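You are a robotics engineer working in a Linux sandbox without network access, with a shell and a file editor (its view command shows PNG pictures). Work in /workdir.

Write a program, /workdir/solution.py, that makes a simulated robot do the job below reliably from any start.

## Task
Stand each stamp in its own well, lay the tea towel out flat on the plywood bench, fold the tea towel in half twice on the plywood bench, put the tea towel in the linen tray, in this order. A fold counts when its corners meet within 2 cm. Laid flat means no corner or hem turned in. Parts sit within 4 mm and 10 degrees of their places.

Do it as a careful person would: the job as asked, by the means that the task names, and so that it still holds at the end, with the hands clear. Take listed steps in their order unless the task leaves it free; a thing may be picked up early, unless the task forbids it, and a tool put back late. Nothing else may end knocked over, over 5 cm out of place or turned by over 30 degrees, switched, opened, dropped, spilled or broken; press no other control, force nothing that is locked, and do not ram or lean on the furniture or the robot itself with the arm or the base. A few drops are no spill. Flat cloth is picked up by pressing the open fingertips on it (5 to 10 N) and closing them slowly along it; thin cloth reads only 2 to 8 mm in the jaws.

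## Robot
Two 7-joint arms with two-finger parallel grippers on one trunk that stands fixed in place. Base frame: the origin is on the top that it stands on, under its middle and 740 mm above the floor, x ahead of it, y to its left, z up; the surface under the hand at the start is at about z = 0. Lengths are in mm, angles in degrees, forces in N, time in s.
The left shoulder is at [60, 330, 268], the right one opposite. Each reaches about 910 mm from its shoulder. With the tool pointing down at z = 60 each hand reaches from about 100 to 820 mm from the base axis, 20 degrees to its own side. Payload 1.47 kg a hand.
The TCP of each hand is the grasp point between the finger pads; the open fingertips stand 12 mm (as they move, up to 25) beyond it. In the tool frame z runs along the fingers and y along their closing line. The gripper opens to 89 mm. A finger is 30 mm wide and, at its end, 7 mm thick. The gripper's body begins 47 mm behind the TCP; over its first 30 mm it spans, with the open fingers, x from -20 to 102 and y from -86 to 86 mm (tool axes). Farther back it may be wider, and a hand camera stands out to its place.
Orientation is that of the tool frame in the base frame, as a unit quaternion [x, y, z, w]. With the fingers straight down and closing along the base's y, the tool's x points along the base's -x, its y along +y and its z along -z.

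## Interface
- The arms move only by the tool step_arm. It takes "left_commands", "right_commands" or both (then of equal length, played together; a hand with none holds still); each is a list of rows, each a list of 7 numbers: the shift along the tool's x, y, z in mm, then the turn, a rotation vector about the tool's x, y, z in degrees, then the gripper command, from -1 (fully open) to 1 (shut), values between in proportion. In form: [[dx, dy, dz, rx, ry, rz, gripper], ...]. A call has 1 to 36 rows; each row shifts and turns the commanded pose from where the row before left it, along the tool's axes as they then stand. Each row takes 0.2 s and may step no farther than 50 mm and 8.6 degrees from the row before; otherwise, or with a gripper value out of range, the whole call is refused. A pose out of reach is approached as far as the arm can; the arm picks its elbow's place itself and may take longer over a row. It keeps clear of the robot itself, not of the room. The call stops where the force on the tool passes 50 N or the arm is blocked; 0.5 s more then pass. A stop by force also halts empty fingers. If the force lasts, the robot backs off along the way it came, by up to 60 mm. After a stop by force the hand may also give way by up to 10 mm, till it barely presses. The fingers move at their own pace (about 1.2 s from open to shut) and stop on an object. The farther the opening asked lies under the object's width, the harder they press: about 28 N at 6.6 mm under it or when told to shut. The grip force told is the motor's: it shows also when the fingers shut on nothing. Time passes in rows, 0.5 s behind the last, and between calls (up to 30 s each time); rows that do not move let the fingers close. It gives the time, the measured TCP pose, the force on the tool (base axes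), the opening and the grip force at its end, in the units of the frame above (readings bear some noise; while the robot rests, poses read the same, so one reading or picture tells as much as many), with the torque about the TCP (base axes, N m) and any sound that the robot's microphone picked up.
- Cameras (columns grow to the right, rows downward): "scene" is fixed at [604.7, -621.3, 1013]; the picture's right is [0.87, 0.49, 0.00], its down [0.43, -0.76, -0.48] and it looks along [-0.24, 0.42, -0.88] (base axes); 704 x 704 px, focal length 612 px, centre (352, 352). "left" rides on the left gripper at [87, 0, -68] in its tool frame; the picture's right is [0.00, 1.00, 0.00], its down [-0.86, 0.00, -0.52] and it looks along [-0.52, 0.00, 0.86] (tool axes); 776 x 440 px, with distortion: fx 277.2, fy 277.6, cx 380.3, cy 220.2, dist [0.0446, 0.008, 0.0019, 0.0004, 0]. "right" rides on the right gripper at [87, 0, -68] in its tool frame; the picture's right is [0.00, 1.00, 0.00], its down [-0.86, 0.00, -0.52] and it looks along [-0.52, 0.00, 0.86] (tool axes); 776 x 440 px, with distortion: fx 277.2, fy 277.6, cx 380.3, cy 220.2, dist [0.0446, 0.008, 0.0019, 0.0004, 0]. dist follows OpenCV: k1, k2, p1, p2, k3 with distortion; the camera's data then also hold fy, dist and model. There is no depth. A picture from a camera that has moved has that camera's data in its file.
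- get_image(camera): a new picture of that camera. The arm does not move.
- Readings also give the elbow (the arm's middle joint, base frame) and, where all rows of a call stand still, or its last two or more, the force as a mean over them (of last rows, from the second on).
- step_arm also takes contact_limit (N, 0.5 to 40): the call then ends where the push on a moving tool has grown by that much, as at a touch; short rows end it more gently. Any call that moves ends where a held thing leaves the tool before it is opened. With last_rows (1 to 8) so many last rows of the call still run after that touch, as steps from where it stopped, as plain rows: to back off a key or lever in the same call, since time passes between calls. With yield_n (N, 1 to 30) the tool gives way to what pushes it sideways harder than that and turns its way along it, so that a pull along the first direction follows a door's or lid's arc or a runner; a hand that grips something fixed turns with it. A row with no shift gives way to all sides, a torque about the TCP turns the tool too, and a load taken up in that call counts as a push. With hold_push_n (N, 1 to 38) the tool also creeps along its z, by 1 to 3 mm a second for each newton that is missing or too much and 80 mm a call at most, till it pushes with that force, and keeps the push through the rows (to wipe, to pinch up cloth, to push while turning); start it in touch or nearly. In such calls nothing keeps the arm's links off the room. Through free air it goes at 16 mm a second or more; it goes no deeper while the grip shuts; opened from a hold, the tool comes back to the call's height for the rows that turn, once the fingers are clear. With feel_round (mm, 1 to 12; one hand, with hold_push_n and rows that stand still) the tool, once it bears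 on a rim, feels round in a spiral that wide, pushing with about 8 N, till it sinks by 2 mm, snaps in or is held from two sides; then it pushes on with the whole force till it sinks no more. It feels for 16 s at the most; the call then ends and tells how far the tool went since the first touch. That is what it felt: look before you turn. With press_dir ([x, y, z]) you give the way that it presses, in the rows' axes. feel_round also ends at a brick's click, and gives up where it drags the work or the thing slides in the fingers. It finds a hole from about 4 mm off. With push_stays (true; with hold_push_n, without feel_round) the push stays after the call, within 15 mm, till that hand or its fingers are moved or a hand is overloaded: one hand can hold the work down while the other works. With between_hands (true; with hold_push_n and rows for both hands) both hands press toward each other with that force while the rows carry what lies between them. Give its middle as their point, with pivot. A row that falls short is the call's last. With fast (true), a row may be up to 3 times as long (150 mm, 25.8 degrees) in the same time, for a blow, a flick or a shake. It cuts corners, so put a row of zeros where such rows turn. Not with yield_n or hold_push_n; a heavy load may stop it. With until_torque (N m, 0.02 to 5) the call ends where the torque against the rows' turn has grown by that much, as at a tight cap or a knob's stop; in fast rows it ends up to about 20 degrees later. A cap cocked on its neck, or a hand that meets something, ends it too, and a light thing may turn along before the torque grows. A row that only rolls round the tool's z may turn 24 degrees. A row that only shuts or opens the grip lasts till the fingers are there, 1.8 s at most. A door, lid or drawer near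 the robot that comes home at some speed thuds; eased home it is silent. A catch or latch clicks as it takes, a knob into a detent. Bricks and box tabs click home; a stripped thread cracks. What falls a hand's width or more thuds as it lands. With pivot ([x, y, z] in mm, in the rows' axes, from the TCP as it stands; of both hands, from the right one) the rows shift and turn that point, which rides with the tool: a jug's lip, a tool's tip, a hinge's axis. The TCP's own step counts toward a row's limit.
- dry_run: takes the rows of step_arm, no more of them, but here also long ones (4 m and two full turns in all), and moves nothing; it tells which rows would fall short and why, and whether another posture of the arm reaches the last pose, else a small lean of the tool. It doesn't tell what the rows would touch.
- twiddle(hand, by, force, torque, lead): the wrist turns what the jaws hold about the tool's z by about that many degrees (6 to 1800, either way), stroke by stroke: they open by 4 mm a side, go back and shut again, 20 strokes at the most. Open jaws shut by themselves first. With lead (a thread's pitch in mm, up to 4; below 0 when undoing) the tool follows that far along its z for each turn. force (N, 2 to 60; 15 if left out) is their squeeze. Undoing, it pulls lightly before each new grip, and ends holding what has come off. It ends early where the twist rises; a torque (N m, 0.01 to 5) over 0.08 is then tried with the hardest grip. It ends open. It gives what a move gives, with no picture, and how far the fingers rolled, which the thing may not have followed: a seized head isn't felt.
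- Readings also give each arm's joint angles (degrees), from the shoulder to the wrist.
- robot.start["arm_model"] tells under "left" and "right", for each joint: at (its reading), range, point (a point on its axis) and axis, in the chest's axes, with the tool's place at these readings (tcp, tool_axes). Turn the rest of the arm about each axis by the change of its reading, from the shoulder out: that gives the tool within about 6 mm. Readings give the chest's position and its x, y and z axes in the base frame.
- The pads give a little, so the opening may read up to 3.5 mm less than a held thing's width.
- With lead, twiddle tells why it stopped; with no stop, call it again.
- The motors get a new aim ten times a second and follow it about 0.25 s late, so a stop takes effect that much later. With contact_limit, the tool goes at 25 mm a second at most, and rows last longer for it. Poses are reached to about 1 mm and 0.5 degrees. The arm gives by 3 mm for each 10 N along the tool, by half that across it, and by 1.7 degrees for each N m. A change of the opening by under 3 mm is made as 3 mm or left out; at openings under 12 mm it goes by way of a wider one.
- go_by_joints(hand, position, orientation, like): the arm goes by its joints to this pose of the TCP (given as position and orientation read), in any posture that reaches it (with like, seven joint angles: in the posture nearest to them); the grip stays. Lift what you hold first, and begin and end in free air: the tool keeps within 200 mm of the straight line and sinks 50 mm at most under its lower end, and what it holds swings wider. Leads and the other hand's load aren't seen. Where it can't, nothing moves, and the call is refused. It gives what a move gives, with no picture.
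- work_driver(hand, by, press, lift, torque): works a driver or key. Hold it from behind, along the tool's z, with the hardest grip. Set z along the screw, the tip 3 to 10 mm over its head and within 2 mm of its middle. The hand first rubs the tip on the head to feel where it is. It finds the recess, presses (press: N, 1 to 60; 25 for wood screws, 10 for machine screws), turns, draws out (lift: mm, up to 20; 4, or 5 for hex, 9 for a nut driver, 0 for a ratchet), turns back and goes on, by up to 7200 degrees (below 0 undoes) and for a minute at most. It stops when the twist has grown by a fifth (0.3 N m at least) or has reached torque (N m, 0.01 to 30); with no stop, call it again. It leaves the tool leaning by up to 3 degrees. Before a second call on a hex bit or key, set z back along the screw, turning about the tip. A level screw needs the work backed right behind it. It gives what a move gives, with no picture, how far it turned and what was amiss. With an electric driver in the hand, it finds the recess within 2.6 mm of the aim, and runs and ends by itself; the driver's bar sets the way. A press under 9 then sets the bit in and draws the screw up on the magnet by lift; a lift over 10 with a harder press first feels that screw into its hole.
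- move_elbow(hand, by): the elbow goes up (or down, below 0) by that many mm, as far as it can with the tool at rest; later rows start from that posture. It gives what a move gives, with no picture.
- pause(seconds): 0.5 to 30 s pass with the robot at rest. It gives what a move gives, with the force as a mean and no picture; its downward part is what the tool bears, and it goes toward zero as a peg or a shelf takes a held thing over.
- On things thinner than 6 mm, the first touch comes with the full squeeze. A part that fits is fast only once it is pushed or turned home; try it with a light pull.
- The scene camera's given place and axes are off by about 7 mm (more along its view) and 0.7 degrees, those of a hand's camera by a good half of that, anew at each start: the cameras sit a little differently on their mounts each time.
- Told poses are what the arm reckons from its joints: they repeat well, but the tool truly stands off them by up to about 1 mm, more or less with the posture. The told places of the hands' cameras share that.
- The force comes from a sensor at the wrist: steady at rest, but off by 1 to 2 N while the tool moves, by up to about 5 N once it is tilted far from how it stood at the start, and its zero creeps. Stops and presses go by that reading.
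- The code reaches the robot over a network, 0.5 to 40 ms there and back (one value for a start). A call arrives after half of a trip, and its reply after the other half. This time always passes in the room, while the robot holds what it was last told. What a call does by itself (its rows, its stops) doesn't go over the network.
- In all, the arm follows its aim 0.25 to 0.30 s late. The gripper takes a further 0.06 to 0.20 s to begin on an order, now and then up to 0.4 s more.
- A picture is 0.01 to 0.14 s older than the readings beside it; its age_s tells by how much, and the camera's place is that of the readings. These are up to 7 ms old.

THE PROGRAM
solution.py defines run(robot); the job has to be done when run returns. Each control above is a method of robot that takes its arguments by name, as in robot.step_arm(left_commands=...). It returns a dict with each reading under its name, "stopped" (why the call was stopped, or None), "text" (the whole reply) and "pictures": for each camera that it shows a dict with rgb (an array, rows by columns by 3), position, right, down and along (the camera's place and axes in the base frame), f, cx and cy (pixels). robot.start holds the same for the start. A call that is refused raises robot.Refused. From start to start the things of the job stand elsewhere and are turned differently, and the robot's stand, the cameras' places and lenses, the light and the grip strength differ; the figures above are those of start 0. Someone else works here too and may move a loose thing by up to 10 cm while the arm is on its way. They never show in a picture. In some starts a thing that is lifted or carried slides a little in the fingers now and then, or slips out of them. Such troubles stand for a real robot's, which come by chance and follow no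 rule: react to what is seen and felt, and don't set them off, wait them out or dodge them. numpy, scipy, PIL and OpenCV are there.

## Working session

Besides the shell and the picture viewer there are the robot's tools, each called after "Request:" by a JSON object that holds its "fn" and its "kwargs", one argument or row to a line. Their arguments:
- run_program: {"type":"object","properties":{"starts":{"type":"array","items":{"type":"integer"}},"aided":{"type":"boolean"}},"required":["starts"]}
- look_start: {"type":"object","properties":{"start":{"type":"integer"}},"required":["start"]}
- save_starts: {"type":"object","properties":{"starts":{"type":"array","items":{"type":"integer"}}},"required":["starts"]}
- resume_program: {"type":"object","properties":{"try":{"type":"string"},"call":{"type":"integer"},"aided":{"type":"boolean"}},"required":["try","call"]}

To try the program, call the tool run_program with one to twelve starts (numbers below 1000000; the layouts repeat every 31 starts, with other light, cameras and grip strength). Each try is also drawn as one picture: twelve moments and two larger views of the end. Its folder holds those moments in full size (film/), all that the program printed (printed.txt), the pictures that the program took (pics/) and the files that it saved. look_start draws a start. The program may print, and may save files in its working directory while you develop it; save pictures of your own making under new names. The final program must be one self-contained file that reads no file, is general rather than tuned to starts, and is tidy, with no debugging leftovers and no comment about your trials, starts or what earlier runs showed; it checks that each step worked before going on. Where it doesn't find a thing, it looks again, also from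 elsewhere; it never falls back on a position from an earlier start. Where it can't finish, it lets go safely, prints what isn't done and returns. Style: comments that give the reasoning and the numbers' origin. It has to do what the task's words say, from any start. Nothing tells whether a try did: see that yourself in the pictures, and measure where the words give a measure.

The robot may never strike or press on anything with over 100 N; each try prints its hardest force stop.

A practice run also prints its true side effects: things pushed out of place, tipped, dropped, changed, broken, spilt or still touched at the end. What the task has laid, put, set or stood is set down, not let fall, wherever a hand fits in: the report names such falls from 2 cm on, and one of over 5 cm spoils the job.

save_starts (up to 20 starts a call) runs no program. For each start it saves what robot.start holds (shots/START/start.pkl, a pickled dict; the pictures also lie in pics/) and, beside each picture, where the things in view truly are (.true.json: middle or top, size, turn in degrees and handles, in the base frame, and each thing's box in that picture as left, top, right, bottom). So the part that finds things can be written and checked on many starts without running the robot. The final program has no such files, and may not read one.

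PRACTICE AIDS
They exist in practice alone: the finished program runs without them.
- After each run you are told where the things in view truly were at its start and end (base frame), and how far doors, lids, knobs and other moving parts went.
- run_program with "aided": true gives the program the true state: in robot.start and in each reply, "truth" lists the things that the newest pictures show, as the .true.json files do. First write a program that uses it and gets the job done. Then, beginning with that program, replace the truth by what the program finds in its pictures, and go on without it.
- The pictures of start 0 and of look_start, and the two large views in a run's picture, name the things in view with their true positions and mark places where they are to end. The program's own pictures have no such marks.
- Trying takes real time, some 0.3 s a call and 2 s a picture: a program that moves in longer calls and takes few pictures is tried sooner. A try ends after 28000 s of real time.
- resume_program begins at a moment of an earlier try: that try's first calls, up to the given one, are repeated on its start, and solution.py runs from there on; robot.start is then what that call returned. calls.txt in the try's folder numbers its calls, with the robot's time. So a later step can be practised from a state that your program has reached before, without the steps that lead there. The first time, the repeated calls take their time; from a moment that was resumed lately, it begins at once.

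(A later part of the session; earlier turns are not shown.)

```bash
cd /workdir && cat src/75_cloth.py; sed -n '/def fold(/,/def upper_marks/p' src_034/80_job.py; sed -n '/def fold_again/,/# ---- into the tray/p' src_034/80_job.py
```

```text
# ---------------------------------------------------------------- the hands on cloth

SIDE = {LEFT: 1, RIGHT: -1}
JAWS_OUT = 24.0  # from the bench's edge to the middle of the jaws that take a corner: half a finger and 9 mm
PARKED = {LEFT: pose([400, 220, 300], -240, WIDE), RIGHT: pose([380, -430, 380], -200, WIDE)}


def pair_at(middle, deg, span):
    return middle + np.outer([0.5, -0.5], span * heading(deg))


def corner_pose(hand, place, z, lean, roll=0.0, tilt=0.0, turn=0.0):
    """A shut hand that leans in from its own side, to hold a corner by its two faces. At roll 0 one finger
    lies above the other; at roll 90 the cloth hangs straight down from them. The tilt swings the hand's
    top ahead, and the turn is about the vertical."""
    yaw = -180 - SIDE[hand] * roll
    axes = (spin([0, 0, turn]) @ spin([0, tilt, 0]) @ spin([-SIDE[hand] * lean, 0, 0])
            @ tool_axes(pose([0, 0, 0], yaw, 0)))
    return pose_of(at_height(place, z) - TIP * axes[:, 2], axes, yaw + turn, 0.0)


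def opened(p, opening):
    """A leaning pose at another opening, with the lower fingertip still where it was."""
    axes = tool_axes(p)
    shift = [0, np.sign(axes[2, 1]) * (opening - p[6]) / 2, finger_length(p[6]) - finger_length(opening)]
    return changed(p + [*axes @ shift, 0, 0, 0, 0], opening=opening)


def share_out(pair, end):
    """Which hand takes which of two points, with which yaw, so that they can go on to lie side by side
    round `end`. The cameras face away from each other, unless there is room for one between the hands."""
    span, options = np.linalg.norm(pair[0] - pair[1]), []
    for left, right in (pair, pair[::-1]):
        points, bar = {LEFT: left, RIGHT: right}, bearing(left - right)
        turn = nearest(90 - bar, 0)
        for inward in (None, LEFT, RIGHT) if span > 215 else (None,):
            cost, yaws = abs(turn) / 60 + max(abs(turn) - 125, 0) + 0.2 * bool(inward), {}
            for hand, point in points.items():
                first, last = easy_yaw(hand, point), easy_yaw(hand, end + [0, SIDE[hand] * span / 2])
                yaws[hand] = nearest(bar + 180 * ((hand == LEFT) != (hand == inward)), (first + last - turn) / 2)
                wrist = max(abs(yaws[hand] - first), abs(yaws[hand] + turn - last))
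                lean = tip_pose(hand, at_height(point, 0.0), yaws[hand], 0, level=True)[4]
                cost += max(wrist - 155, 0) + wrist / 200 + abs(lean) / 8
            options.append((cost, points, yaws))
    return min(options, key=lambda option: option[0])[1:]


class Cloth:
    """Three ways to move cloth: slide it under open fingertips, pinch up a ridge of it, or take two corners
    by their faces. Only the last leaves the hems as they are, and it needs them to stick out over an edge."""

    def __init__(self, arms):
        self.arms, self.yaws, self.bar, self.by_corners = arms, {}, 0.0, False

    def tips(self):
        return np.array([self.arms.tip(hand)[:2] for hand in SIDE])

    def span(self):
        return np.linalg.norm(np.subtract(*self.tips()))

    @staticmethod
    def way_up(hand, start):
        """Poses that lead off the cloth, then up and away from the robot, where the elbows have room."""
        x, y, z = changed(start, back=-TIP)[:3]
        return [changed(start, up=30 * (z < 30))] + [
            tip_pose(hand, np.array([max(x, ahead), y, max(z, height)]), start[3], start[6])
            for ahead, height in ((200, 90), (360, 190))]

    def park(self, hands):
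        """Out of the way; one after the other where one stands ahead of the other. A long way to the left would
        take the elbow to the wall, so that is gone by the joints."""
        hands = [hand for hand in hands if np.abs(self.arms.pose(hand) - PARKED[hand])[:6].max() > 10]
        ways = {hand: self.way_up(hand, self.arms.pose(hand)) + [PARKED[hand]] for hand in hands}
        long = [hand for hand in hands if self.arms.wound(hand)
                or hand == LEFT and ((PARKED[hand] - ways[hand][0])[[1, 3]] * [1 / 6, -1]).max() > 65]
        if len(hands) > 1 and not long and np.subtract(*self.tips())[1] > 180:
            return self.arms.go(ways)
        for hand in sorted(hands, key=lambda one: -ways[one][0][0] - 60 * (one in long)):
            if hand in long:
                self.arms.go({hand: [changed(ways[hand][0], z=max(ways[hand][0][2], 180))] if self.arms.wound(hand)
                             else ways[hand][:-1]})
                self.arms.unwind(hand, PARKED[hand])
                ways[hand] = [PARKED[hand]]
            self.arms.go({hand: ways[hand]})

    def hover(self, grips):
        """Bring the hands to 30 mm above these poses, the one nearer to the robot first."""
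        self.park([hand for hand in SIDE if hand not in grips or len(grips) > 1])
        for hand in sorted(grips, key=lambda one: grips[one][0]):
            self.arms.go({hand: self.way_up(hand, grips[hand])[::-1]})
            self.arms.raise_elbow(hand)

    def has_moved(self, hand, marks, layers):
        """Whether most shapes in a hovering hand's view are no longer where they were last seen."""
        shapes = whole_shapes(self.arms.look(hand), layers)
        stayed, near = (len(pairs_of(Sheet([0, 0], 0, 1), marks, shapes, reach)[0]) for reach in (16, 80))
        tw("hover", marks=marks, layers=layers, mount=self.arms.mount[hand]); note("EXP hover", stayed, near, len(shapes))  #DBG
        return stayed < near / 2 and near > 2

    def press(self, grips, force):
        self.arms.move({hand: [changed(grip, up=2)] for hand, grip in grips.items()}, 6.0, contact_limit=force - 1)
        self.arms.step({hand: [self.arms.pose(hand)] * 4 for hand in grips}, hold_push_n=force)

    def check_hold(self, hands):
        note("EXP hold", [self.arms.width(hand) for hand in hands])  #DBG
        if min(self.arms.width(hand) for hand in hands) < 1.0:  # one layer reads 1.5 mm at the least
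            raise Trouble("the fingers didn't get hold of the tea towel")

    # ---- sliding

    def slide(self, points, yaw, opening, layers, legs, marks, force=5):
        """Press on the cloth and slide it, by legs of a shift, a turn about the points' middle and a pull apart.
        Cloth holds to the pads better than to the wood, so 5 N do. Without a yaw each hand takes its easiest."""
        middle = np.mean(list(points.values()), 0)

        def poses(motion):
            return {hand: tip_pose(
                hand, at_height(middle + motion[:2] + turned(point - middle + motion[3] / 2 * unit(point - middle), motion[2]),
                                layers * LAYER + finger_length(opening) - TIP - 2),
                easy_yaw(hand, point) if yaw is None else yaw + motion[2], opening, level=True) for hand, point in points.items()}

        done = np.zeros(4)
        grips = poses(done)
        self.hover(grips)
        if self.has_moved(next(iter(points)), marks, layers):
            raise Trouble("the tea towel is no longer where it was")
        self.press(grips, force)
        deeper = {hand: self.arms.pose(hand)[2] - grips[hand][2] for hand in points}
        for leg in np.array(legs, float):
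            rows = int(np.clip(max(np.linalg.norm(leg[:2]) / 6, abs(leg[2]) / 5, leg[3] / 2), 2, 32))
            stations = [poses(done + leg * min(row / rows, 1)) for row in range(1, rows + 3)]
            ended = self.arms.step({hand: [changed(station[hand], up=deeper[hand]) for station in stations]
                                    for hand in points}, hold_push_n=force)
            if ended:
                raise Trouble(ended)
            done += leg
            for hand in points:
                deeper[hand] = self.arms.pose(hand)[2] - stations[-1][hand][2]
                if leg[2]:
                    self.arms.raise_elbow(hand)
        self.arms.move({hand: [changed(self.arms.pose(hand), up=32)] for hand in points}, 10.0)

    # ---- by ridges

    def take_ridges(self, points, yaws):
        """Gather 45 mm of cloth into a ridge, pressing with 7 N; that works anywhere on the towel."""
        grips = {hand: tip_pose(hand, at_height(points[hand], 0.0), yaws[hand], 45, level=True) for hand in points}
        self.hover(grips)
        self.press(grips, 7)
        self.yaws, self.bar = dict(yaws), bearing(np.subtract(*self.tips()))
        self.arms.grip({hand: 0.0 for hand in points}, hold_push_n=7)
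        self.check_hold(points)

    def lead(self, stations, step=20.0, **options):
        """Lead two ridges through stations of both places and a height. The hands turn with the line between them."""
        paths = {hand: [] for hand in SIDE}
        for places, z in stations:
            turn = nearest(bearing(places[0] - places[1]) - self.bar, 0)
            self.bar += turn
            for hand, place in zip(SIDE, places):
                self.yaws[hand] += turn
                paths[hand].append(tip_pose(hand, at_height(place, z), self.yaws[hand], 0.0))
        if options:
            self.arms.move(paths, step, **options)
        else:
            self.arms.go(paths, step)

    def drop_ridges(self):
        self.arms.step({hand: [changed(self.arms.pose(hand), opening=opening) for opening in (10, 20, 30, 30, 30)]
                        for hand in self.yaws})
        self.arms.move({hand: [changed(self.arms.pose(hand), up=30)] for hand in self.yaws}, 10.0)
        self.yaws = {}

    # ---- by corners

    def reach_out(self, corners):
        """Hands above and outside two corners. From there the cameras look back at the towel."""
        self.arms.go({hand: [changed(self.arms.pose(hand), z=max(self.arms.pose(hand)[2], 130)),
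                             tip_pose(hand, at_height(corner + [-50, 70 * SIDE[hand]], 130.0), -180, 75, [0, 25 * SIDE[hand]])]
                      for hand, corner in zip(SIDE, corners)}, 30.0)

    def take_corners(self, front, sides, bite):
        """The open jaws go down beside two corners that stick out over the bench's edge, then in round them.
        The lower finger, from 46 mm down, scoops up a corner that droops; the upper one shuts on it."""
        def through(x, *stations):
            return {hand: [opened(corner_pose(hand, [x, y + SIDE[hand] * out], z, 55), opening)
                           for out, z, opening in stations] for hand, y in zip(SIDE, sides)}

        for x in front + JAWS_OUT + np.array([0, 5]):
            self.arms.go(through(x, (20, 45, 75)), 30.0)
            if not self.arms.move(through(x, (20, -46, 75)), 12.0, contact_limit=6):
                break
            say("EXP met", x, self.arms.now["stopped"], self.tips(), self.arms.tip(LEFT)[2])  #DBG
        else:
            raise Trouble("a hand met the bench on its way to a corner")
        self.arms.go(through(x, (-bite, -46, 75)), 8.0)
        self.arms.move(through(x, (-bite, -12, 45), (-bite, -2, 22), (-bite, 0, 12), (-bite, 0, 0)), 4.0)
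        self.arms.grip({hand: 0.0 for hand in SIDE})
        self.by_corners = True
        snap(self.arms, "held", "scene"); jaws(self.arms)  #DBG
        self.check_hold(SIDE)

    def carry(self, stations, step, **options):
        """Carry two corners through stations of both places, then the height and angles of corner_pose."""
        rows = np.array([[*np.ravel(places), *rest, 0, 0, 0][:9] for places, *rest in stations], float)
        rows = np.vstack([rows[:1]] + [np.linspace(a, b, int(np.abs(b - a)[5:].sum() / 20) + 2)[1:]
                                       for a, b in zip(rows, rows[1:])])
        for hand in SIDE:
            self.arms.raise_elbow(hand)
        ended = self.arms.move({hand: [corner_pose(hand, row[2 * i:2 * i + 2], *row[4:]) for row in rows]
                                for i, hand in enumerate(SIDE)}, step, **options)
        if ended and not options:
            raise Trouble(ended)
        self.check_hold(SIDE)

    def drop_corners(self, opening):
        """Lift the upper fingers, and draw the hands off along their own length, so that nothing is dragged."""
        self.arms.step({hand: [opened(changed(self.arms.pose(hand), opening=3), opening)] * 4 for hand in SIDE})
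        self.by_corners = False
        self.arms.move({hand: [changed(self.arms.pose(hand), back=44)] for hand in SIDE}, 6.0)
        for hand in SIDE:
            self.arms.raise_elbow(hand)
        self.arms.move({hand: [changed(self.arms.pose(hand), up=70)] for hand in SIDE}, 20.0)

    # ---- after a mishap

    def give_up_hold(self, place):
        """Lower what is still held onto the bench round a place, open, and rise. A towel that hangs by one
        corner is 100 mm longer, so it first goes higher, to clear the front edge."""
        hands = list(SIDE) if self.by_corners else list(self.yaws)
        tips = np.array([self.arms.tip(hand) for hand in hands])
        if place is not None and any(self.arms.width(hand) > 1 for hand in hands) and tips[:, 2].max() > 55:
            top, ends = tips[:, 2].max(), tips[:, :2] - tips[:, :2].mean(0) + place
            top = min(top + 100, 530) if top > 250 else top
            for places, z in ((tips[:, :2], top), (ends + [130, 0], top), (ends + [60, 0], top / 2), (ends, 35)):
                self.arms.move({hand: [corner_pose(hand, point, z, 50, 80, -25 * ramp(z, 250, 450)) if self.by_corners
                                       else tip_pose(hand, at_height(point, z), self.arms.pose(hand)[3], 0.0)]
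                                for hand, point in zip(hands, places)}, 20.0)
        if hands:
            self.arms.grip({hand: 40.0 for hand in hands})
        self.yaws, self.by_corners = {}, False
        low = [hand for hand in SIDE if self.arms.tip(hand)[2] < 100]
        if low:
            self.arms.move({hand: [changed(self.arms.pose(hand), back=44),
                                   changed(self.arms.pose(hand), back=44, up=70)] for hand in low}, 15.0)
    def fold_again(self):
        """After a quarter turn the first fold lies to the right, and the far end goes back onto the near one."""
        seen, fit = self.set_square(2)
        pattern = self.pattern
        pattern.measure_fold(seen, fit)
        lying, held = pattern.folded_end(0), pattern.folded_end(1)
        say("EXP F1seen", I(seen.box[2]), "fold", I(pattern.fold), "true-est", I(pair_error(fit.points([lying[0], held[0]]))))  #DBG
        # The towel is narrower now, and the left elbow will swing out toward the wall.
        self.lane = np.clip(self.board_side - 235, self.lane - 40, self.lane)
        motion = self.take_end(seen, fit.points(held), 2)
        span = self.cloth.span() - 3
        self.cloth.carry([(self.cloth.tips(), 20, 55), (self.at(-10, span), 60, 55, 30), (self.at(25, span), 105, 55, 65),
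                          (self.at(88, span), *SECOND_FOLD[0])], 15.0)
        guess = Sheet(motion.point(fit.sheet.middle), fit.sheet.yaw + motion.yaw, 1)
        self.lay_over(guess, (lying, pattern.part((1, 3), (1, 2))),
                      (pattern.folded_end(1, lower=True), pattern.part((-3, -1), (-1, -1))), X.get("second", SECOND_FOLD), 2)

    # ---- into the tray
```

```bash
cd /workdir && sed -n '/# ---- folding/,/def upper_marks/p' src_034/80_job.py; grep -n "FOLD\b\|_FOLD" src_034/80_job.py | head; sed -n '/^FIRST_FOLD/,/^$/p' src_034/80_job.py; sed -n '/class Pattern/,/class Sighting/p' src_034/70_towel.py
```

```text
    # ---- folding

    def lay_over(self, guess, lying, held, stations, layers):
        """Lay the held end on the lying one: ahead in the first fold, back in the second. Each end is given as
        its two corners and the marks next to it; `guess` is about where the lying one is.

        The hands come down a roof's slope, so that the part in the air hangs straight and pulls at nothing.
        Where the corners land is settled early, when the fold forms; the hands can change little at the end.
        So the print is checked half-way down, and if the fold isn't right, they go up and form it anew."""
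        span, (lead, aim, last, tries) = self.cloth.span(), X["F%d" % layers]
        for again in range(tries)[::-1]:
            fit = Fit(guess, lying[1], whole_shapes(self.arms.look(LEFT), layers))
            tw("apex", mount=self.arms.mount[LEFT])  #DBG
            if fit.count < 3:
                raise Undone("the tea towel shifted while it was folded")
            guess, corners = fit.sheet, fit.points(lying[0])
            across = unit(corners[0] - corners[1])
            onward, ends = turned(across, -90 if layers == 1 else 90), pair_at(corners.mean(0), bearing(across), span)
            note("EXP apex", fit.count, I(corners - [self.front, 0]), "true", I(near_true(self, corners, 1) - corners))  #DBG
            way = [(ends - onward * (z - lead + more), z, *angles) for (z, *angles), more in zip(stations, (28, 0, 0))]
            self.cloth.carry(way, 14.0)
            shapes = whole_shapes(self.arms.look(LEFT), layers + 2)
            tw("check", mount=self.arms.mount[LEFT])  #DBG
            own, places = pairs_of(sheet_through(held[0], corners, 1), held[1], shapes, 40)
            over = np.mean((places - sheet_through(held[0], corners, 1).point(own)) @ onward) if len(own) > 1 else aim
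            o2 = overshoot(sheet_through(held[0], corners, 1), held, shapes, onward); say("EXP lay", round(lead), "over", round(over), o2 is not None and I(o2), overshoot.more, self.arms.now["time"])  #DBG
            if abs(over - aim) < 6 or not again:
                break
            self.cloth.carry(way[::-1], 14.0)
            lead += np.clip(aim - over, -15, 15)
        # The lifted hem springs on as it lies down.
        self.cloth.carry(way[2:] + [(ends - onward * max(z - lead, last), z, *angles) for z, *angles in stations[3:]], 12.0)
        snap(self.arms, "laid", "scene"); note("EXP laid", gaps()); picture(self.arms, LEFT); tw("laid", mount=self.arms.mount[LEFT])  #DBG
        self.cloth.drop_corners(20 + 2 * layers)
        snap(self.arms, "folded", "scene"); report(self, "F%d" % layers, onward, across)  #DBG

    def fold_once(self):
        """The towel is hung up by its far hem and drawn back on till half of it lies; then that hem goes ahead."""
        seen, far = self.spread()
        self.take_end(seen, far, 1)
        stations, span = self.hang()
        self.cloth.carry(stations + [(self.at(340, span), 170, 50, 80, 25)], 20.0)
        self.cloth.carry([(self.at(340, span), 170, 50, 80, 25), (self.at(275, span), 196, 55, 80, 8),
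                          (self.at(236, span), *FIRST_FOLD[0])], 15.0)
        pattern = self.pattern
        self.lay_over(sheet_through(pattern.near, self.at(20, TOWEL[1]), -1), (pattern.near, pattern.part((-3, -2), (-2, 2))),
                      (pattern.far, pattern.part((1, 1), (-2, 2))), FIRST_FOLD, 1)

    def upper_marks(self, layers):
15:FIRST_FOLD = [(204, 55, 80), (165, 55, 80), (105, 52, 88), (60, 45, 35), (24, 45, 8), (15, 45, 0)]
16:SECOND_FOLD = [(145, 55, 90), (110, 52, 100), (58, 47, 112), (24, 45, 148), (17, 45, 155)]
324:                          (self.at(236, span), *FIRST_FOLD[0])], 15.0)
327:                      (pattern.far, pattern.part((1, 1), (-2, 2))), FIRST_FOLD, 1)
363:                          (self.at(88, span), *SECOND_FOLD[0])], 15.0)
366:                      (pattern.folded_end(1, lower=True), pattern.part((-3, -1), (-1, -1))), X.get("second", SECOND_FOLD), 2)
FIRST_FOLD = [(204, 55, 80), (165, 55, 80), (105, 52, 88), (60, 45, 35), (24, 45, 8), (15, 45, 0)]
SECOND_FOLD = [(145, 55, 90), (110, 52, 100), (58, 47, 112), (24, 45, 148), (17, 45, 155)]

class Pattern:
    """The marks and corners of this very towel, measured as it lies flat: woven cloth is never quite true,
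    and its corners lie up to 10 mm off a rectangle's. Here x points to the far hem and y to the left."""

    def __init__(self, seen, far, near):
        sheet = Sheet((far + near).mean(0) / 2, bearing((far - near).sum(0)), 1)
        self.marks = np.column_stack([sheet.own(seen.places), INKS])
        self.far, self.near = sheet.own(far), sheet.own(near)  # the left corner comes first
        self.sides, self.fold = (self.far + self.near) / 2, np.zeros(2)

    def part(self, columns, rows):
        """The marks from one column to another and from one row to another, counted from the middle."""
        steps = np.round(self.marks[:, :2] / (SPOTS[1, 1] - SPOTS[0, 1]))
        low, high = np.transpose([columns, rows])
        return self.marks[((steps >= low) & (steps <= high)).all(1)]

    def measure_fold(self, seen, fit):
        """Where the first fold runs, at the left and at the right. The outline is read between the rows of
        shapes, which would notch it."""
        inward = -heading(fit.sheet.yaw)
        self.fold = np.clip([40 - np.mean([seen.reach(point, inward, 8.0) for point in fit.points([[40, side * 85], [40, side * 141]])])
                             for side in (1, -1)], -12, 12)

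    def folded_end(self, side, lower=False):
        """The left (0) or right (1) end of the once folded towel, on its upper or its lower layer: the point
        midway between its two corners, which may differ, and the end of the fold."""
        half = (self.far - self.near)[side, 0] / 2 - FOLD_LOOP
        fold = self.fold[side]
        return np.array([[fold - half if lower else fold + half, (self.near if lower else self.far)[side, 1]],
                         [fold, self.sides[side, 1]]])


class Sighting:
```

```bash
cd /workdir && for s in 4 7 27 2 13 6 20 24 14 21 10 18; do echo "== $s"; grep -E "EXP (tucked|hold|slant|apex|lay|F1|F2|hang|tug|T |in tray)|TROUBLE|flat\?" runs/035_start$s/notes.txt | grep -v "EXP hold \[[1-9].*, [1-9].*\]" | cut -c1-190; done
```

```text
== 4
flat? inf 6 False 0.41 [-66,-98,-360,-348] 71.1
EXP tug [37,28] [21,128] 1 [0 4 2 0 0 1 1] 2 1
EXP hold [2.3]
flat? inf 15 False 0.6 [-64,-86,-332,-354] 94.5
EXP tucked [22,-10] [48,16] true [32,-17]
flat? inf 25 False 0.71 [-250,-70,-48,-242] 140.5
EXP hang slant 16.5  
flat? inf 32 True 0.93 [20,-402,-350,18] 215.0
flat? 7.0 35 False 1.0 [-20,-458,-460,-24] 241.5
EXP slant 21.4 true 21.3 [438,435,310,302] [[-1,2],[-1,1],[0,-1],[0,3]] 241.5
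EXP slant 0.0 true -4.5 [429,433,314,305] [[-1,6],[-4,0],[-2,-1],[1,-1]] 266.8
EXP hang slant 2.5  
EXP apex 10 [[-23,167],[-21,-141]] true [[-2,0],[-3,1]]
EXP lay 11 over -11 [-18,-3] (5, '[-13,7]') 324.9
EXP F1 left [0,5,2] right [11,2,2]
EXP F1seen [337,219] fold [3,-3] true-est [[0,2],[1,-3]] [6,-11,-1] [5,2,-2]
EXP hang slant -3.3 [2,-18,1] [46,6,6]
EXP apex 6 [[-25,113],[-15,-100]] true [[-3,3],[0,-14]]
EXP lay 8 over -3 [5,-11] (3, '[-4,-11]') 432.0
EXP F2 D [-2,17,4] A [4,8,5] B [13,-5,3] MAX 26
EXP F2seen [224,160] [15, 17, 10, 26, 11, 14] true-est [[6,5],[-8,-1],[16,10],[-1,11]] 5
EXP T D [14,2,5] A [2,0,8] B [-5,-12,4] MAX 23
EXP in tray 6 [-26.8 -24.7 -30.1 -34.2]
== 7
flat? inf 7 False 0.41 [-128,-172,-432,-400] 52.9
EXP tug [26,29] [4,130] 1 [0 4 2 0 0 0 2] 2 1
EXP hold [2.4]
flat? inf 14 False 0.59 [-130,-164,-428,-406] 77.2
EXP tucked [24,-10] [50,16] true [37,-10]
EXP hold [0.9, 2.4]
TROUBLE 0 the fingers didn't get hold of the tea towel 96.6
flat? inf 12 False 0.61 [-128,-164,-430,-408] 122.4
EXP tucked [17,-11] [43,15] true [32,-11]
flat? inf 14 False 0.71 [-222,-70,-48,-238] 176.2
EXP hang slant 17.7  
flat? 29.0 35 True 0.98 [18,-420,-416,15] 247.1
flat? 5.3 35 False 0.99 [-24,-460,-458,-22] 275.1
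EXP slant 24.4 true 22.0 [436,437,310,301] [[-4,-2],[-2,0],[1,-1],[0,1]] 275.1
EXP slant -6.2 true -14.0 [420,433,312,306] [[-7,-2],[1,-4],[2,4],[-2,1]] 301.3
EXP hang slant 8.8  
EXP apex 10 [[-20,134],[-24,-173]] true [[-3,4],[1,1]]
EXP lay 11 over -13 [-3,-21] (5, '[-14,-9]') 359.4
EXP F1 left [14,-8,3] right [-5,-7,0]
EXP F1seen [325,222] fold [9,3] true-est [[42,13],[-5,1]] [-8,-10,-5] [-6,5,0]
EXP hang slant -4.8 [9,-11,-4] [1,9,-1]
EXP apex 6 [[-16,122],[-10,-97]] true [[-5,22],[3,5]]
EXP lay 8 over -28 [-32,-24] (3, '[-28,5]') 471.0
EXP F2 D [8,-17,2] A [3,-30,4] B [-3,-23,4] MAX 30
EXP F2seen [230,163] [18, 8, 30, 11, 23, 14] true-est [[18,-9],[0,-13],[-4,-2],[-12,-6]] 5
EXP T D [-16,-8,2] A [-25,-2,5] B [-22,-2,4] MAX 25
EXP in tray 6 [-22.4 -13.3 -21.8 -38.8]
== 27
flat? inf 6 False 0.4 [-103,-153,-402,-355] 53.5
EXP tug [20,29] [-19,129] 1 [0 3 1 0 0 0 1] 3 0
EXP hold [2.4]
flat? inf 15 False 0.61 [-103,-161,-424,-358] 80.7
EXP tucked [24,-10] [50,16] true [48,-18]
EXP hold [0.0, 2.4]
TROUBLE 0 the fingers didn't get hold of the tea towel 101.6
flat? inf 16 False 0.61 [-101,-161,-428,-359] 127.2
EXP tucked [23,-11] [49,15] true [47,-15]
EXP hold [0.8, 2.8]
TROUBLE 0 the fingers didn't get hold of the tea towel 147.6
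flat? inf 16 False 0.62 [-102,-161,-429,-359] 172.7
EXP tucked [21,-10] [47,16] true [46,-15]
flat? inf 15 False 0.69 [-218,-72,-54,-236] 226.3
EXP hang slant 16.5  
flat? 68.1 35 True 1.0 [28,-411,-422,14] 300.2
flat? 5.2 35 False 1.0 [-14,-455,-465,-29] 326.3
EXP slant 21.2 true 17.3 [441,436,306,307] [[-2,0],[1,0],[2,1],[1,4]] 326.3
EXP slant -12.5 true -19.6 [420,429,308,303] [[-4,-1],[1,-5],[5,3],[-1,6]] 352.9
EXP hang slant 8.6  
EXP apex 10 [[-11,124],[-29,-185]] true [[-1,5],[2,7]]
EXP lay 11 over -14 [-3,-24] (5, '[-16,-9]') 414.9
EXP F1 left [7,-6,1] right [-7,-7,0]
EXP F1seen [326,224] fold [6,7] true-est [[39,15],[-1,1]] [-5,-7,0] [-8,6,1]
EXP hang slant -1.4 [9,-13,-1] [0,12,0]
EXP apex 6 [[-8,116],[-12,-105]] true [[-6,19],[0,4]]
EXP lay 8 over -21 [-31,-12] (3, '[-18,1]') 527.1
EXP F2 D [6,-15,-3] A [5,-33,0] B [2,-21,-1] MAX 33
TROUBLE 2 the tea towel doesn't lie folded 546.9
flat? inf None True 0.27 [-12,-6,-10,-8] 565.8
EXP tug [-145,-41] [-140,-20] 4 [0 0 0 0 1 0 0] 0 0
EXP hold [4.8]
flat? inf 4 False 0.26 [-190,-182,-192,-188] 586.0
EXP tug [-82,-80] [-38,124] 4 [0 0 0 0 1 0 0] 0 0
EXP hold [2.4]
flat? inf None False 0.23 [-216,-206,-220,-256] 615.6
EXP tug [-43,-172] [-7,-130] 1 [0 0 0 0 0 0 0] 0 1
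EXP hold [10.4]
flat? inf 7 False 0.29 [-243,-231,-179,-222] 640.1
EXP tug [-131,-106] [-38,-124] 0 [2 1 0 0 0 0 0] 0 2
EXP hold [2.4]
flat? inf 4 False 0.29 [-343,-331,-250,-286] 670.0
EXP tug [-161,-37] [-4,130] 1 [1 1 1 0 0 0 0] 0 3
== 2
flat? inf 6 False 0.4 [-126,-182,-430,-378] 71.4
EXP tug [18,25] [-23,128] 1 [0 3 1 1 0 0 0] 3 0
EXP hold [2.7]
flat? inf 11 False 0.6 [-130,-194,-464,-384] 98.7
EXP tucked [17,-8] [43,18] true [43,-11]
flat? inf 14 False 0.7 [-210,-64,-44,-232] 155.6
EXP hang slant 26.9  
flat? 77.0 35 True 1.0 [28,-408,-422,16] 230.6
flat? 6.7 35 False 1.0 [-20,-456,-470,-34] 258.4
EXP slant 25.7 true 21.6 [436,436,306,304] [[-3,-3],[-1,1],[0,-1],[1,4]] 258.4
EXP slant 1.8 true -6.8 [430,434,307,306] [[-4,-5],[2,-4],[4,3],[0,4]] 284.4
TROUBLE 0 the tea towel didn't slide to the edge 305.3
flat? 24.9 35 True 0.98 [16,-418,-422,15] 320.8
flat? 5.3 35 False 0.99 [-16,-452,-458,-22] 346.0
EXP slant 1.8 true -0.6 [437,436,305,302] [[-1,-1],[-2,1],[2,0],[-1,3]] 346.0
EXP hang slant 5.4  
EXP apex 10 [[-13,148],[-15,-159]] true [[-3,0],[1,4]]
EXP lay 11 over -11 [-4,-18] (5, '[-13,-6]') 404.6
EXP F1 left [12,-2,-1] right [-2,-6,1]
EXP F1seen [329,221] fold [-1,2] true-est [[3,-1],[-2,1]] [-2,-14,0] [-5,2,-1]
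EXP hang slant -0.7 [10,-17,-1] [0,4,0]
EXP apex 6 [[-22,127],[-21,-93]] true [[-7,16],[-1,-4]]
EXP lay 14 over -24 [-32,-16] (3, '[-21,1]') 507.1
EXP F2 D [6,-24,0] A [-10,-11,9] B [-9,-9,7] MAX 24
EXP F2seen [221,169] [25, 2, 16, 22, 14, 21] true-est [[2,-16],[-23,-17],[-5,-6],[-7,-5]] 6
EXP T D [-23,-3,13] A [-5,17,18] B [-5,14,18] MAX 27
EXP in tray 6 [-22.2 -20.3 -26.6 -37.3]
== 13
flat? inf 9 True 0.41 [-38,-90,-344,-300] 72.4
EXP tucked [101,5] [8,31] true [61,5]
flat? inf 26 False 0.73 [-298,-44,-84,-230] 118.8
EXP tucked [-52,-17] [8,9] true [-96,60]
flat? inf 16 False 0.75 [-38,-260,-258,-40] 162.3
EXP hang slant 22.7  
flat? 74.0 35 True 0.96 [-406,29,31,-410] 233.9
flat? 6.4 35 False 1.0 [-464,-28,-26,-468] 266.8
EXP slant 22.8 true 20.2 [437,443,311,312] [[-3,0],[-4,-1],[-3,1],[0,-1]] 266.8
EXP slant -10.6 true -14.6 [428,419,309,312] [[-3,-1],[-7,-5],[-1,5],[1,0]] 293.3
EXP hang slant 2.8  
EXP apex 10 [[-22,157],[-6,-150]] true [[-5,4],[-7,0]]
EXP lay 11 over -15 [-11,-19] (5, '[-15,7]') 354.3
EXP F1 left [8,-3,0] right [-1,-1,1]
EXP F1seen [331,220] fold [-6,-3] true-est [[-2,-2],[-4,1]] [1,-1,2] [3,9,0]
EXP hang slant -5.5 [0,-2,0] [-1,16,6]
EXP apex 6 [[-40,119],[-10,-96]] true [[-5,13],[4,-6]]
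EXP lay 14 over -25 [-18,-34] (3, '[-24,-2]') 463.5
EXP F2 D [10,-23,0] A [3,-8,5] B [2,-5,3] MAX 24
EXP F2seen [228,164] [5, 25, 17, 11, 7, 15] true-est [[-2,-1],[-5,-1],[5,1],[-19,-6]] 5
EXP T D [-22,-9,9] A [-9,-2,15] B [-11,-5,12] MAX 25
EXP in tray 6 [-35.9 -23.6 -17.2 -25.2]
== 6
flat? inf 9 False 0.41 [-143,-193,-444,-403] 74.0
EXP tucked [103,6] [8,32] true [64,8]
flat? inf 25 False 0.73 [-262,-44,-112,-264] 123.9
EXP tucked [-52,-52] [8,8] true [129,81]
flat? inf 16 False 0.73 [-41,-256,-253,-50] 169.5
EXP hang slant 32.6  
flat? 73.1 35 True 1.0 [-426,11,32,-397] 244.5
flat? 5.5 35 False 1.0 [-485,-51,-19,-453] 274.5
EXP slant 18.6 true 22.1 [435,434,301,312] [[0,2],[1,1],[9,-2],[4,2]] 274.5
EXP slant -6.0 true -6.0 [432,420,302,312] [[0,1],[0,-2],[9,3],[4,2]] 302.1
EXP hang slant 7.8  
EXP apex 10 [[-20,144],[-16,-157]] true [[-10,1],[-4,0]]
EXP lay 11 over -15 [-11,-19] (5, '[-15,7]') 359.4
EXP F1 left [15,-2,-7] right [-1,-5,1]
EXP F1seen [332,221] fold [-6,-3] true-est [[2,-3],[-2,-1]] [5,1,1] [0,15,-7]
EXP hang slant -7.8 [-2,-5,2] [-2,30,6]
EXP apex 6 [[-19,97],[-6,-120]] true [[-4,22],[6,-9]]
EXP lay 8 over -12 False (0, 0) 468.0
EXP F2 D [11,-30,-3] A [15,-22,6] B [8,-20,4] MAX 31
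EXP F2seen [237,162] [7, 33, 11, 29, 23, 11] true-est [[2,8],[-2,2],[24,15],[-8,7]] 5
EXP T D [-36,-19,-2] A [-24,-18,3] B [-30,-17,-2] MAX 40
EXP in tray 6 [-30.7 -24.4 -23.9 -30.3]
== 20
flat? inf 6 False 0.41 [-58,-108,-366,-336] 73.4
EXP tug [29,29] [1,130] 1 [0 4 2 1 0 0 1] 3 1
EXP hold [11.2]
flat? inf 17 False 0.61 [-58,-108,-368,-336] 98.8
EXP tucked [36,-6] [0,20] true [43,0]
flat? inf 24 False 0.74 [-332,-34,-80,-274] 146.6
EXP tug [-84,-21] [129,19] 2 [0 2 4 4 3 3 3] 5 2
EXP hold [26.0]
flat? inf 26 False 0.75 [-332,-34,-84,-274] 167.4
EXP tug [1,-269] [129,17] 2 [0 2 4 4 4 3 4] 5 3
EXP hold [2.8]
flat? inf 25 True 0.75 [-318,20,-58,-274] 192.5
flat? inf 29 False 0.81 [-374,-26,-86,-330] 217.4
EXP tucked [-52,-52] [8,8] true [-100,151]
flat? inf 17 False 0.76 [-38,-262,-258,-38] 259.6
EXP hang slant 16.6  
flat? 74.1 35 True 1.0 [-420,19,33,-402] 338.4
flat? 4.5 35 False 1.0 [-480,-42,-24,-462] 366.3
EXP slant 17.5 true 14.8 [438,439,309,312] [[0,-1],[0,-1],[2,0],[4,3]] 366.3
EXP slant -2.6 true -8.5 [434,429,310,312] [[1,-1],[-1,-3],[4,4],[6,3]] 391.5
EXP hang slant 2.9  
EXP apex 10 [[-18,158],[-6,-154]] true [[0,3],[-5,2]]
EXP lay 11 over -21 [-18,-23] (5, '[-22,6]') 455.1
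EXP apex 10 [[-22,158],[0,-153]] true [[0,2],[-5,1]]
EXP lay 18 over -13 [-11,-15] (5, '[-15,7]') 462.6
TROUBLE 0 stopped in row 2 (left hand): the force on the tool passed its limit at 57 N (the readings are from after the stop); the 469.7
flat? inf 19 True 0.53 [0,0,-8,-26] 493.1
flat? inf 19 False 0.52 [-16,-18,-32,-50] 516.8
EXP hang slant -12.0  
flat? inf 6 False 0.52 [-372,-356,-346,-90] 594.0
EXP tug [144,-98] [130,-2] 5 [3 0 1 1 1 4 0] 1 2
EXP hold [3.6]
flat? inf 6 False 0.45 [-320,-296,-170,-62] 617.4
EXP tug [-106,-238] [-111,68] 4 [0 0 0 0 3 2 0] 0 1
EXP hold [2.4]
flat? inf 4 False 0.38 [-430,-338,-164,-148] 642.8
EXP tug [-155,-233] [63,-114] 4 [0 0 0 0 2 0 0] 0 2
EXP hold [4.8]
== 24
flat? inf 6 False 0.41 [-62,-107,-365,-327] 53.7
EXP tug [30,24] [-9,130] 2 [0 2 3 0 0 0 2] 1 0
EXP hold [10.8]
flat? inf 16 False 0.57 [-61,-140,-372,-328] 79.2
EXP tucked [37,-7] [0,19] true [49,-5]
flat? inf 27 False 0.75 [-299,-38,-79,-266] 127.2
EXP tucked [-52,-52] [8,8] true [-100,99]
flat? inf 17 False 0.74 [-37,-261,-258,-47] 170.3
TROUBLE 0 the tea towel didn't slide to the edge 192.3
flat? inf 17 True 0.74 [23,-197,-224,-11] 207.8
flat? inf 20 False 0.75 [-17,-242,-269,-57] 231.2
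EXP tucked [-52,-52] [8,8] true [119,117]
flat? inf 22 False 0.77 [-253,-40,-47,-257] 273.2
TROUBLE 0 the tea towel didn't slide to the edge 294.1
flat? inf 22 True 0.76 [-204,7,-8,-219] 311.2
flat? inf 24 False 0.77 [-237,-23,-40,-252] 334.4
TROUBLE 0 the tea towel didn't slide to the edge 355.4
flat? inf 24 True 0.77 [-195,16,-3,-216] 371.0
flat? inf 24 False 0.77 [-238,-24,-47,-259] 394.6
TROUBLE 0 the tea towel didn't slide to the edge 415.3
flat? inf 24 True 0.77 [-197,12,-14,-227] 431.6
flat? inf 24 False 0.77 [-238,-24,-55,-266] 454.7
TROUBLE 0 the tea towel didn't slide to the edge 475.5
flat? inf 24 True 0.77 [-199,10,-23,-235] 492.2
flat? inf 23 False 0.77 [-236,-24,-60,-271] 515.5
TROUBLE 0 the tea towel didn't slide to the edge 536.2
flat? inf 24 True 0.77 [-189,18,-26,-237] 553.4
flat? inf 23 False 0.77 [-235,-25,-68,-283] 578.3
TROUBLE 0 the tea towel didn't slide to the edge 599.0
== 14
flat? inf 9 False 0.39 [-121,-172,-428,-388] 74.1
EXP tucked [105,4] [8,30] true [60,5]
flat? inf 15 False 0.73 [-272,-48,-78,-242] 130.8
EXP hang slant 31.8  
flat? 72.0 35 True 0.99 [25,-414,-407,22] 206.3
flat? 5.2 35 False 1.0 [-28,-464,-460,-25] 232.0
EXP slant 27.9 true 25.7 [437,436,308,307] [[-7,-4],[-4,-1],[-1,-2],[-3,0]] 232.0
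EXP slant 4.0 true -4.6 [429,433,311,312] [[-9,-4],[-2,-5],[0,4],[-4,1]] 260.2
EXP hang slant 10.9  
EXP apex 10 [[-14,124],[-28,-185]] true [[-1,0],[0,-3]]
EXP lay 11 over -2 [21,-23] (5, '[-4,-5]') 319.0
EXP apex 10 [[-22,124],[-18,-186]] true [[-2,-1],[0,-3]]
EXP lay -1 over -16 [-5,-26] (5, '[-18,-9]') 326.7
EXP F1 left [5,-7,5] right [-14,-4,1]
EXP F1seen [327,221] fold [9,9] true-est [[60,20],[-3,-1]] [-6,-2,-2] [-3,16,-1]
EXP hang slant -2.8 [26,-6,-2] [-2,24,1]
EXP apex 6 [[-16,112],[-21,-108]] true [[-6,8],[2,1]]
EXP lay 20 over -5 [-20,18] (2, '[-5,-3]') 435.9
EXP F2 D [8,-7,1] A [2,-23,6] B [3,0,3] MAX 23
TROUBLE 2 the tea towel doesn't lie folded 454.4
flat? inf 4 True 0.27 [-22,-14,-19,-21] 471.4
EXP tug [-142,-116] [-140,-1] 1 [0 1 0 0 0 0 0] 0 1
EXP hold [11.3]
flat? inf None False 0.26 [-177,-169,-177,-181] 495.1
EXP tug [-105,-63] [8,130] 1 [0 1 0 0 0 0 0] 0 1
EXP hold [4.3]
flat? inf None False 0.23 [-169,-162,-175,-208] 522.3
EXP tug [-106,-132] [-19,-129] 4 [0 0 0 0 1 0 0] 0 0
EXP hold [8.4]
flat? inf None False 0.24 [-200,-192,-175,-211] 549.3
EXP tug [-127,-118] [-40,-124] 1 [0 1 0 0 0 0 0] 0 1
EXP hold [4.1]
flat? inf 4 False 0.24 [-222,-216,-210,-243] 573.1
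EXP tug [-143,-91] [-54,-118] 4 [0 0 0 0 1 0 0] 0 0
EXP hold [3.2]
flat? inf None False 0.25 [-256,-254,-266,-291] 599.0
EXP tug [-192,16] [-84,-99] 1 [0 1 0 0 0 0 0] 0 3
EXP hold [7.5]
flat? inf 6 False 0.25 [-345,-340,-328,-357] 625.9
EXP tug [-157,62] [66,112] 5 [0 0 0 1 1 1 0] 0 0
EXP hold [4.1]
flat? inf 4 False 0.22 [-319,-305,-310,-333] 653.0
EXP tug [-158,16] [-102,-80] 1 [0 1 0 0 0 0 0] 1 0
EXP hold [4.1]
== 21
flat? inf 7 False 0.41 [-128,-188,-440,-390] 51.1
EXP tug [16,31] [-19,129] 1 [0 4 3 0 0 1 1] 3 1
EXP hold [7.3]
flat? inf 15 False 0.6 [-126,-196,-460,-398] 78.2
EXP tucked [30,-7] [0,19] true [32,-18]
flat? inf 19 False 0.72 [-342,-74,-68,-254] 134.4
EXP hang slant 14.4  
flat? 63.7 35 True 1.0 [22,-414,-420,14] 209.1
flat? 5.9 35 False 1.0 [-20,-456,-462,-28] 239.8
EXP slant 21.8 true 21.3 [436,435,306,304] [[0,-1],[0,-2],[0,-3],[1,1]] 239.8
EXP slant -12.0 true -19.0 [415,430,308,305] [[-2,-1],[2,-5],[2,3],[-1,3]] 266.5
EXP hang slant 7.5  
EXP apex 10 [[-19,135],[-25,-171]] true [[-2,4],[3,2]]
EXP lay 11 over -14 [-7,-21] (5, '[-15,-10]') 327.1
EXP F1 left [12,-6,4] right [-3,-6,0]
EXP F1seen [327,223] fold [-1,4] true-est [[4,1],[-1,2]] [-5,-12,-5] [-6,2,0]
EXP hang slant -4.0 [20,-15,-4] [1,5,0]
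EXP apex 6 [[-15,121],[-14,-95]] true [[-6,18],[2,0]]
EXP lay 20 over 0 [-10,10] (3, '[3,2]') 439.7
EXP F2 D [6,-19,-4] A [7,-24,-2] B [6,-21,-2] MAX 25
TROUBLE 2 the tea towel doesn't lie folded 458.2
flat? inf 5 True 0.26 [-16,-10,-10,-8] 476.4
EXP tug [-148,-37] [-140,-13] 4 [0 0 0 0 1 0 0] 0 0
EXP hold [3.3]
flat? inf 4 False 0.26 [-182,-176,-174,-184] 498.2
EXP tug [-121,-175] [21,-128] 4 [0 0 0 1 1 0 0] 0 0
EXP hold [7.3]
flat? inf 6 False 0.27 [-278,-260,-260,-260] 525.6
EXP tug [100,-182] [90,-94] 1 [1 1 1 0 0 0 0] 0 2
EXP hold [2.4]
flat? inf 7 False 0.3 [-258,-238,-148,-150] 552.3
EXP tug [-103,-135] [-76,105] 1 [1 1 1 0 0 0 0] 0 2
EXP hold [3.5]
flat? inf None False 0.23 [-338,-316,-220,-242] 582.1
EXP tug [-113,-80] [-117,58] 2 [0 0 1 0 0 0 0] 0 0
EXP hold [7.3]
flat? inf None False 0.21 [-482,-462,-352,-382] 605.7
EXP tug [-74,-94] [-107,74] 4 [0 0 0 0 0 0 0] 0 2
EXP hold [9.9]
flat? inf 5 False 0.17 [-502,-482,-374,-448] 629.6
EXP tug [-35,11] [121,48] 4 [0 0 0 1 1 0 0] 0 2
EXP hold [3.3]
flat? inf 6 False 0.19 [-440,-418,-312,-384] 650.5
EXP tug [27,7] [127,28] 1 [0 1 1 1 0 0 0] 0 0
EXP hold [2.9]
== 10
== 18
flat? inf 8 False 0.4 [-102,-138,-402,-368] 52.5
EXP tucked [104,5] [8,31] true [59,4]
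flat? inf 25 False 0.69 [-292,-60,-86,-236] 99.0
EXP hang slant 25.7  
flat? 64.4 33 True 1.0 [24,-414,-416,16] 175.9
flat? 6.7 35 False 1.0 [-18,-456,-458,-28] 204.6
EXP slant 22.4 true 25.3 [438,431,308,305] [[-4,-3],[-3,-2],[0,-2],[0,1]] 204.6
EXP slant -11.6 true -13.6 [416,426,310,304] [[-2,1],[-6,-2],[-2,-4],[3,-2]] 237.2
EXP hang slant 8.7  
EXP apex 10 [[-27,180],[-12,-128]] true [[1,-2],[-3,-1]]
EXP lay 11 over -15 [-24,-5] (5, '[-17,9]') 294.4
TROUBLE 0 the left arm fell short 301.6
flat? inf 11 False 0.51 [-10,-20,-20,-18] 323.8
EXP tug [-208,-26] [-130,-5] 1 [0 4 3 0 0 0 0] 3 1
EXP hold [2.3]
flat? inf 15 False 0.52 [-70,-78,-190,-212] 344.6
EXP hang slant -27.6  
flat? inf 10 False 0.41 [-352,-366,-354,-354] 425.0
EXP tucked [-48,-52] [8,8] true [-27,-22]
flat? inf 5 False 0.35 [-198,-256,-302,-228] 474.8
EXP tug [-17,-36] [-129,-15] 0 [4 0 0 0 4 0 0] 1 1
EXP hold [3.7]
flat? inf 5 False 0.39 [-198,-256,-320,-246] 499.7
EXP tug [-5,-255] [-128,-21] 0 [4 0 0 2 1 0 0] 1 1
EXP hold [9.9]
flat? inf 8 False 0.39 [-272,-304,-326,-248] 521.9
EXP tug [-85,-249] [-130,10] 0 [4 0 0 3 3 0 0] 1 1
EXP hold [3.7]
flat? inf 8 False 0.36 [-338,-368,-332,-254] 557.4
EXP tug [-103,-26] [-126,33] 0 [4 0 0 3 2 0 0] 1 1
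EXP hold [2.8]
flat? inf 9 False 0.36 [-330,-366,-342,-266] 578.2
EXP tug [-77,-19] [-127,26] 0 [4 0 0 3 4 0 0] 1 1
EXP hold [4.4]
flat? inf 7 False 0.37 [-340,-378,-352,-274] 600.3
EXP tug [-94,-236] [-127,27] 0 [4 0 0 2 4 0 0] 1 1
EXP hold [4.4]
flat? inf 4 False 0.32 [-406,-430,-356,-278] 622.8
EXP tug [20,-50] [130,7] 4 [1 0 0 1 2 0 0] 0 2
EXP hold [2.1]
flat? inf 6 False 0.46 [-338,-394,-308,-160] 643.8
EXP tug [81,-93] [127,29] 4 [1 1 0 0 3 0 0] 2 4
EXP hold [2.8]
flat? inf 6 False 0.51 [-202,-328,-290,-122] 668.4
EXP tucked [-52,110] [8,8] true [26,54]grep: runs/035_start10/notes.txt: No such file or directory
```

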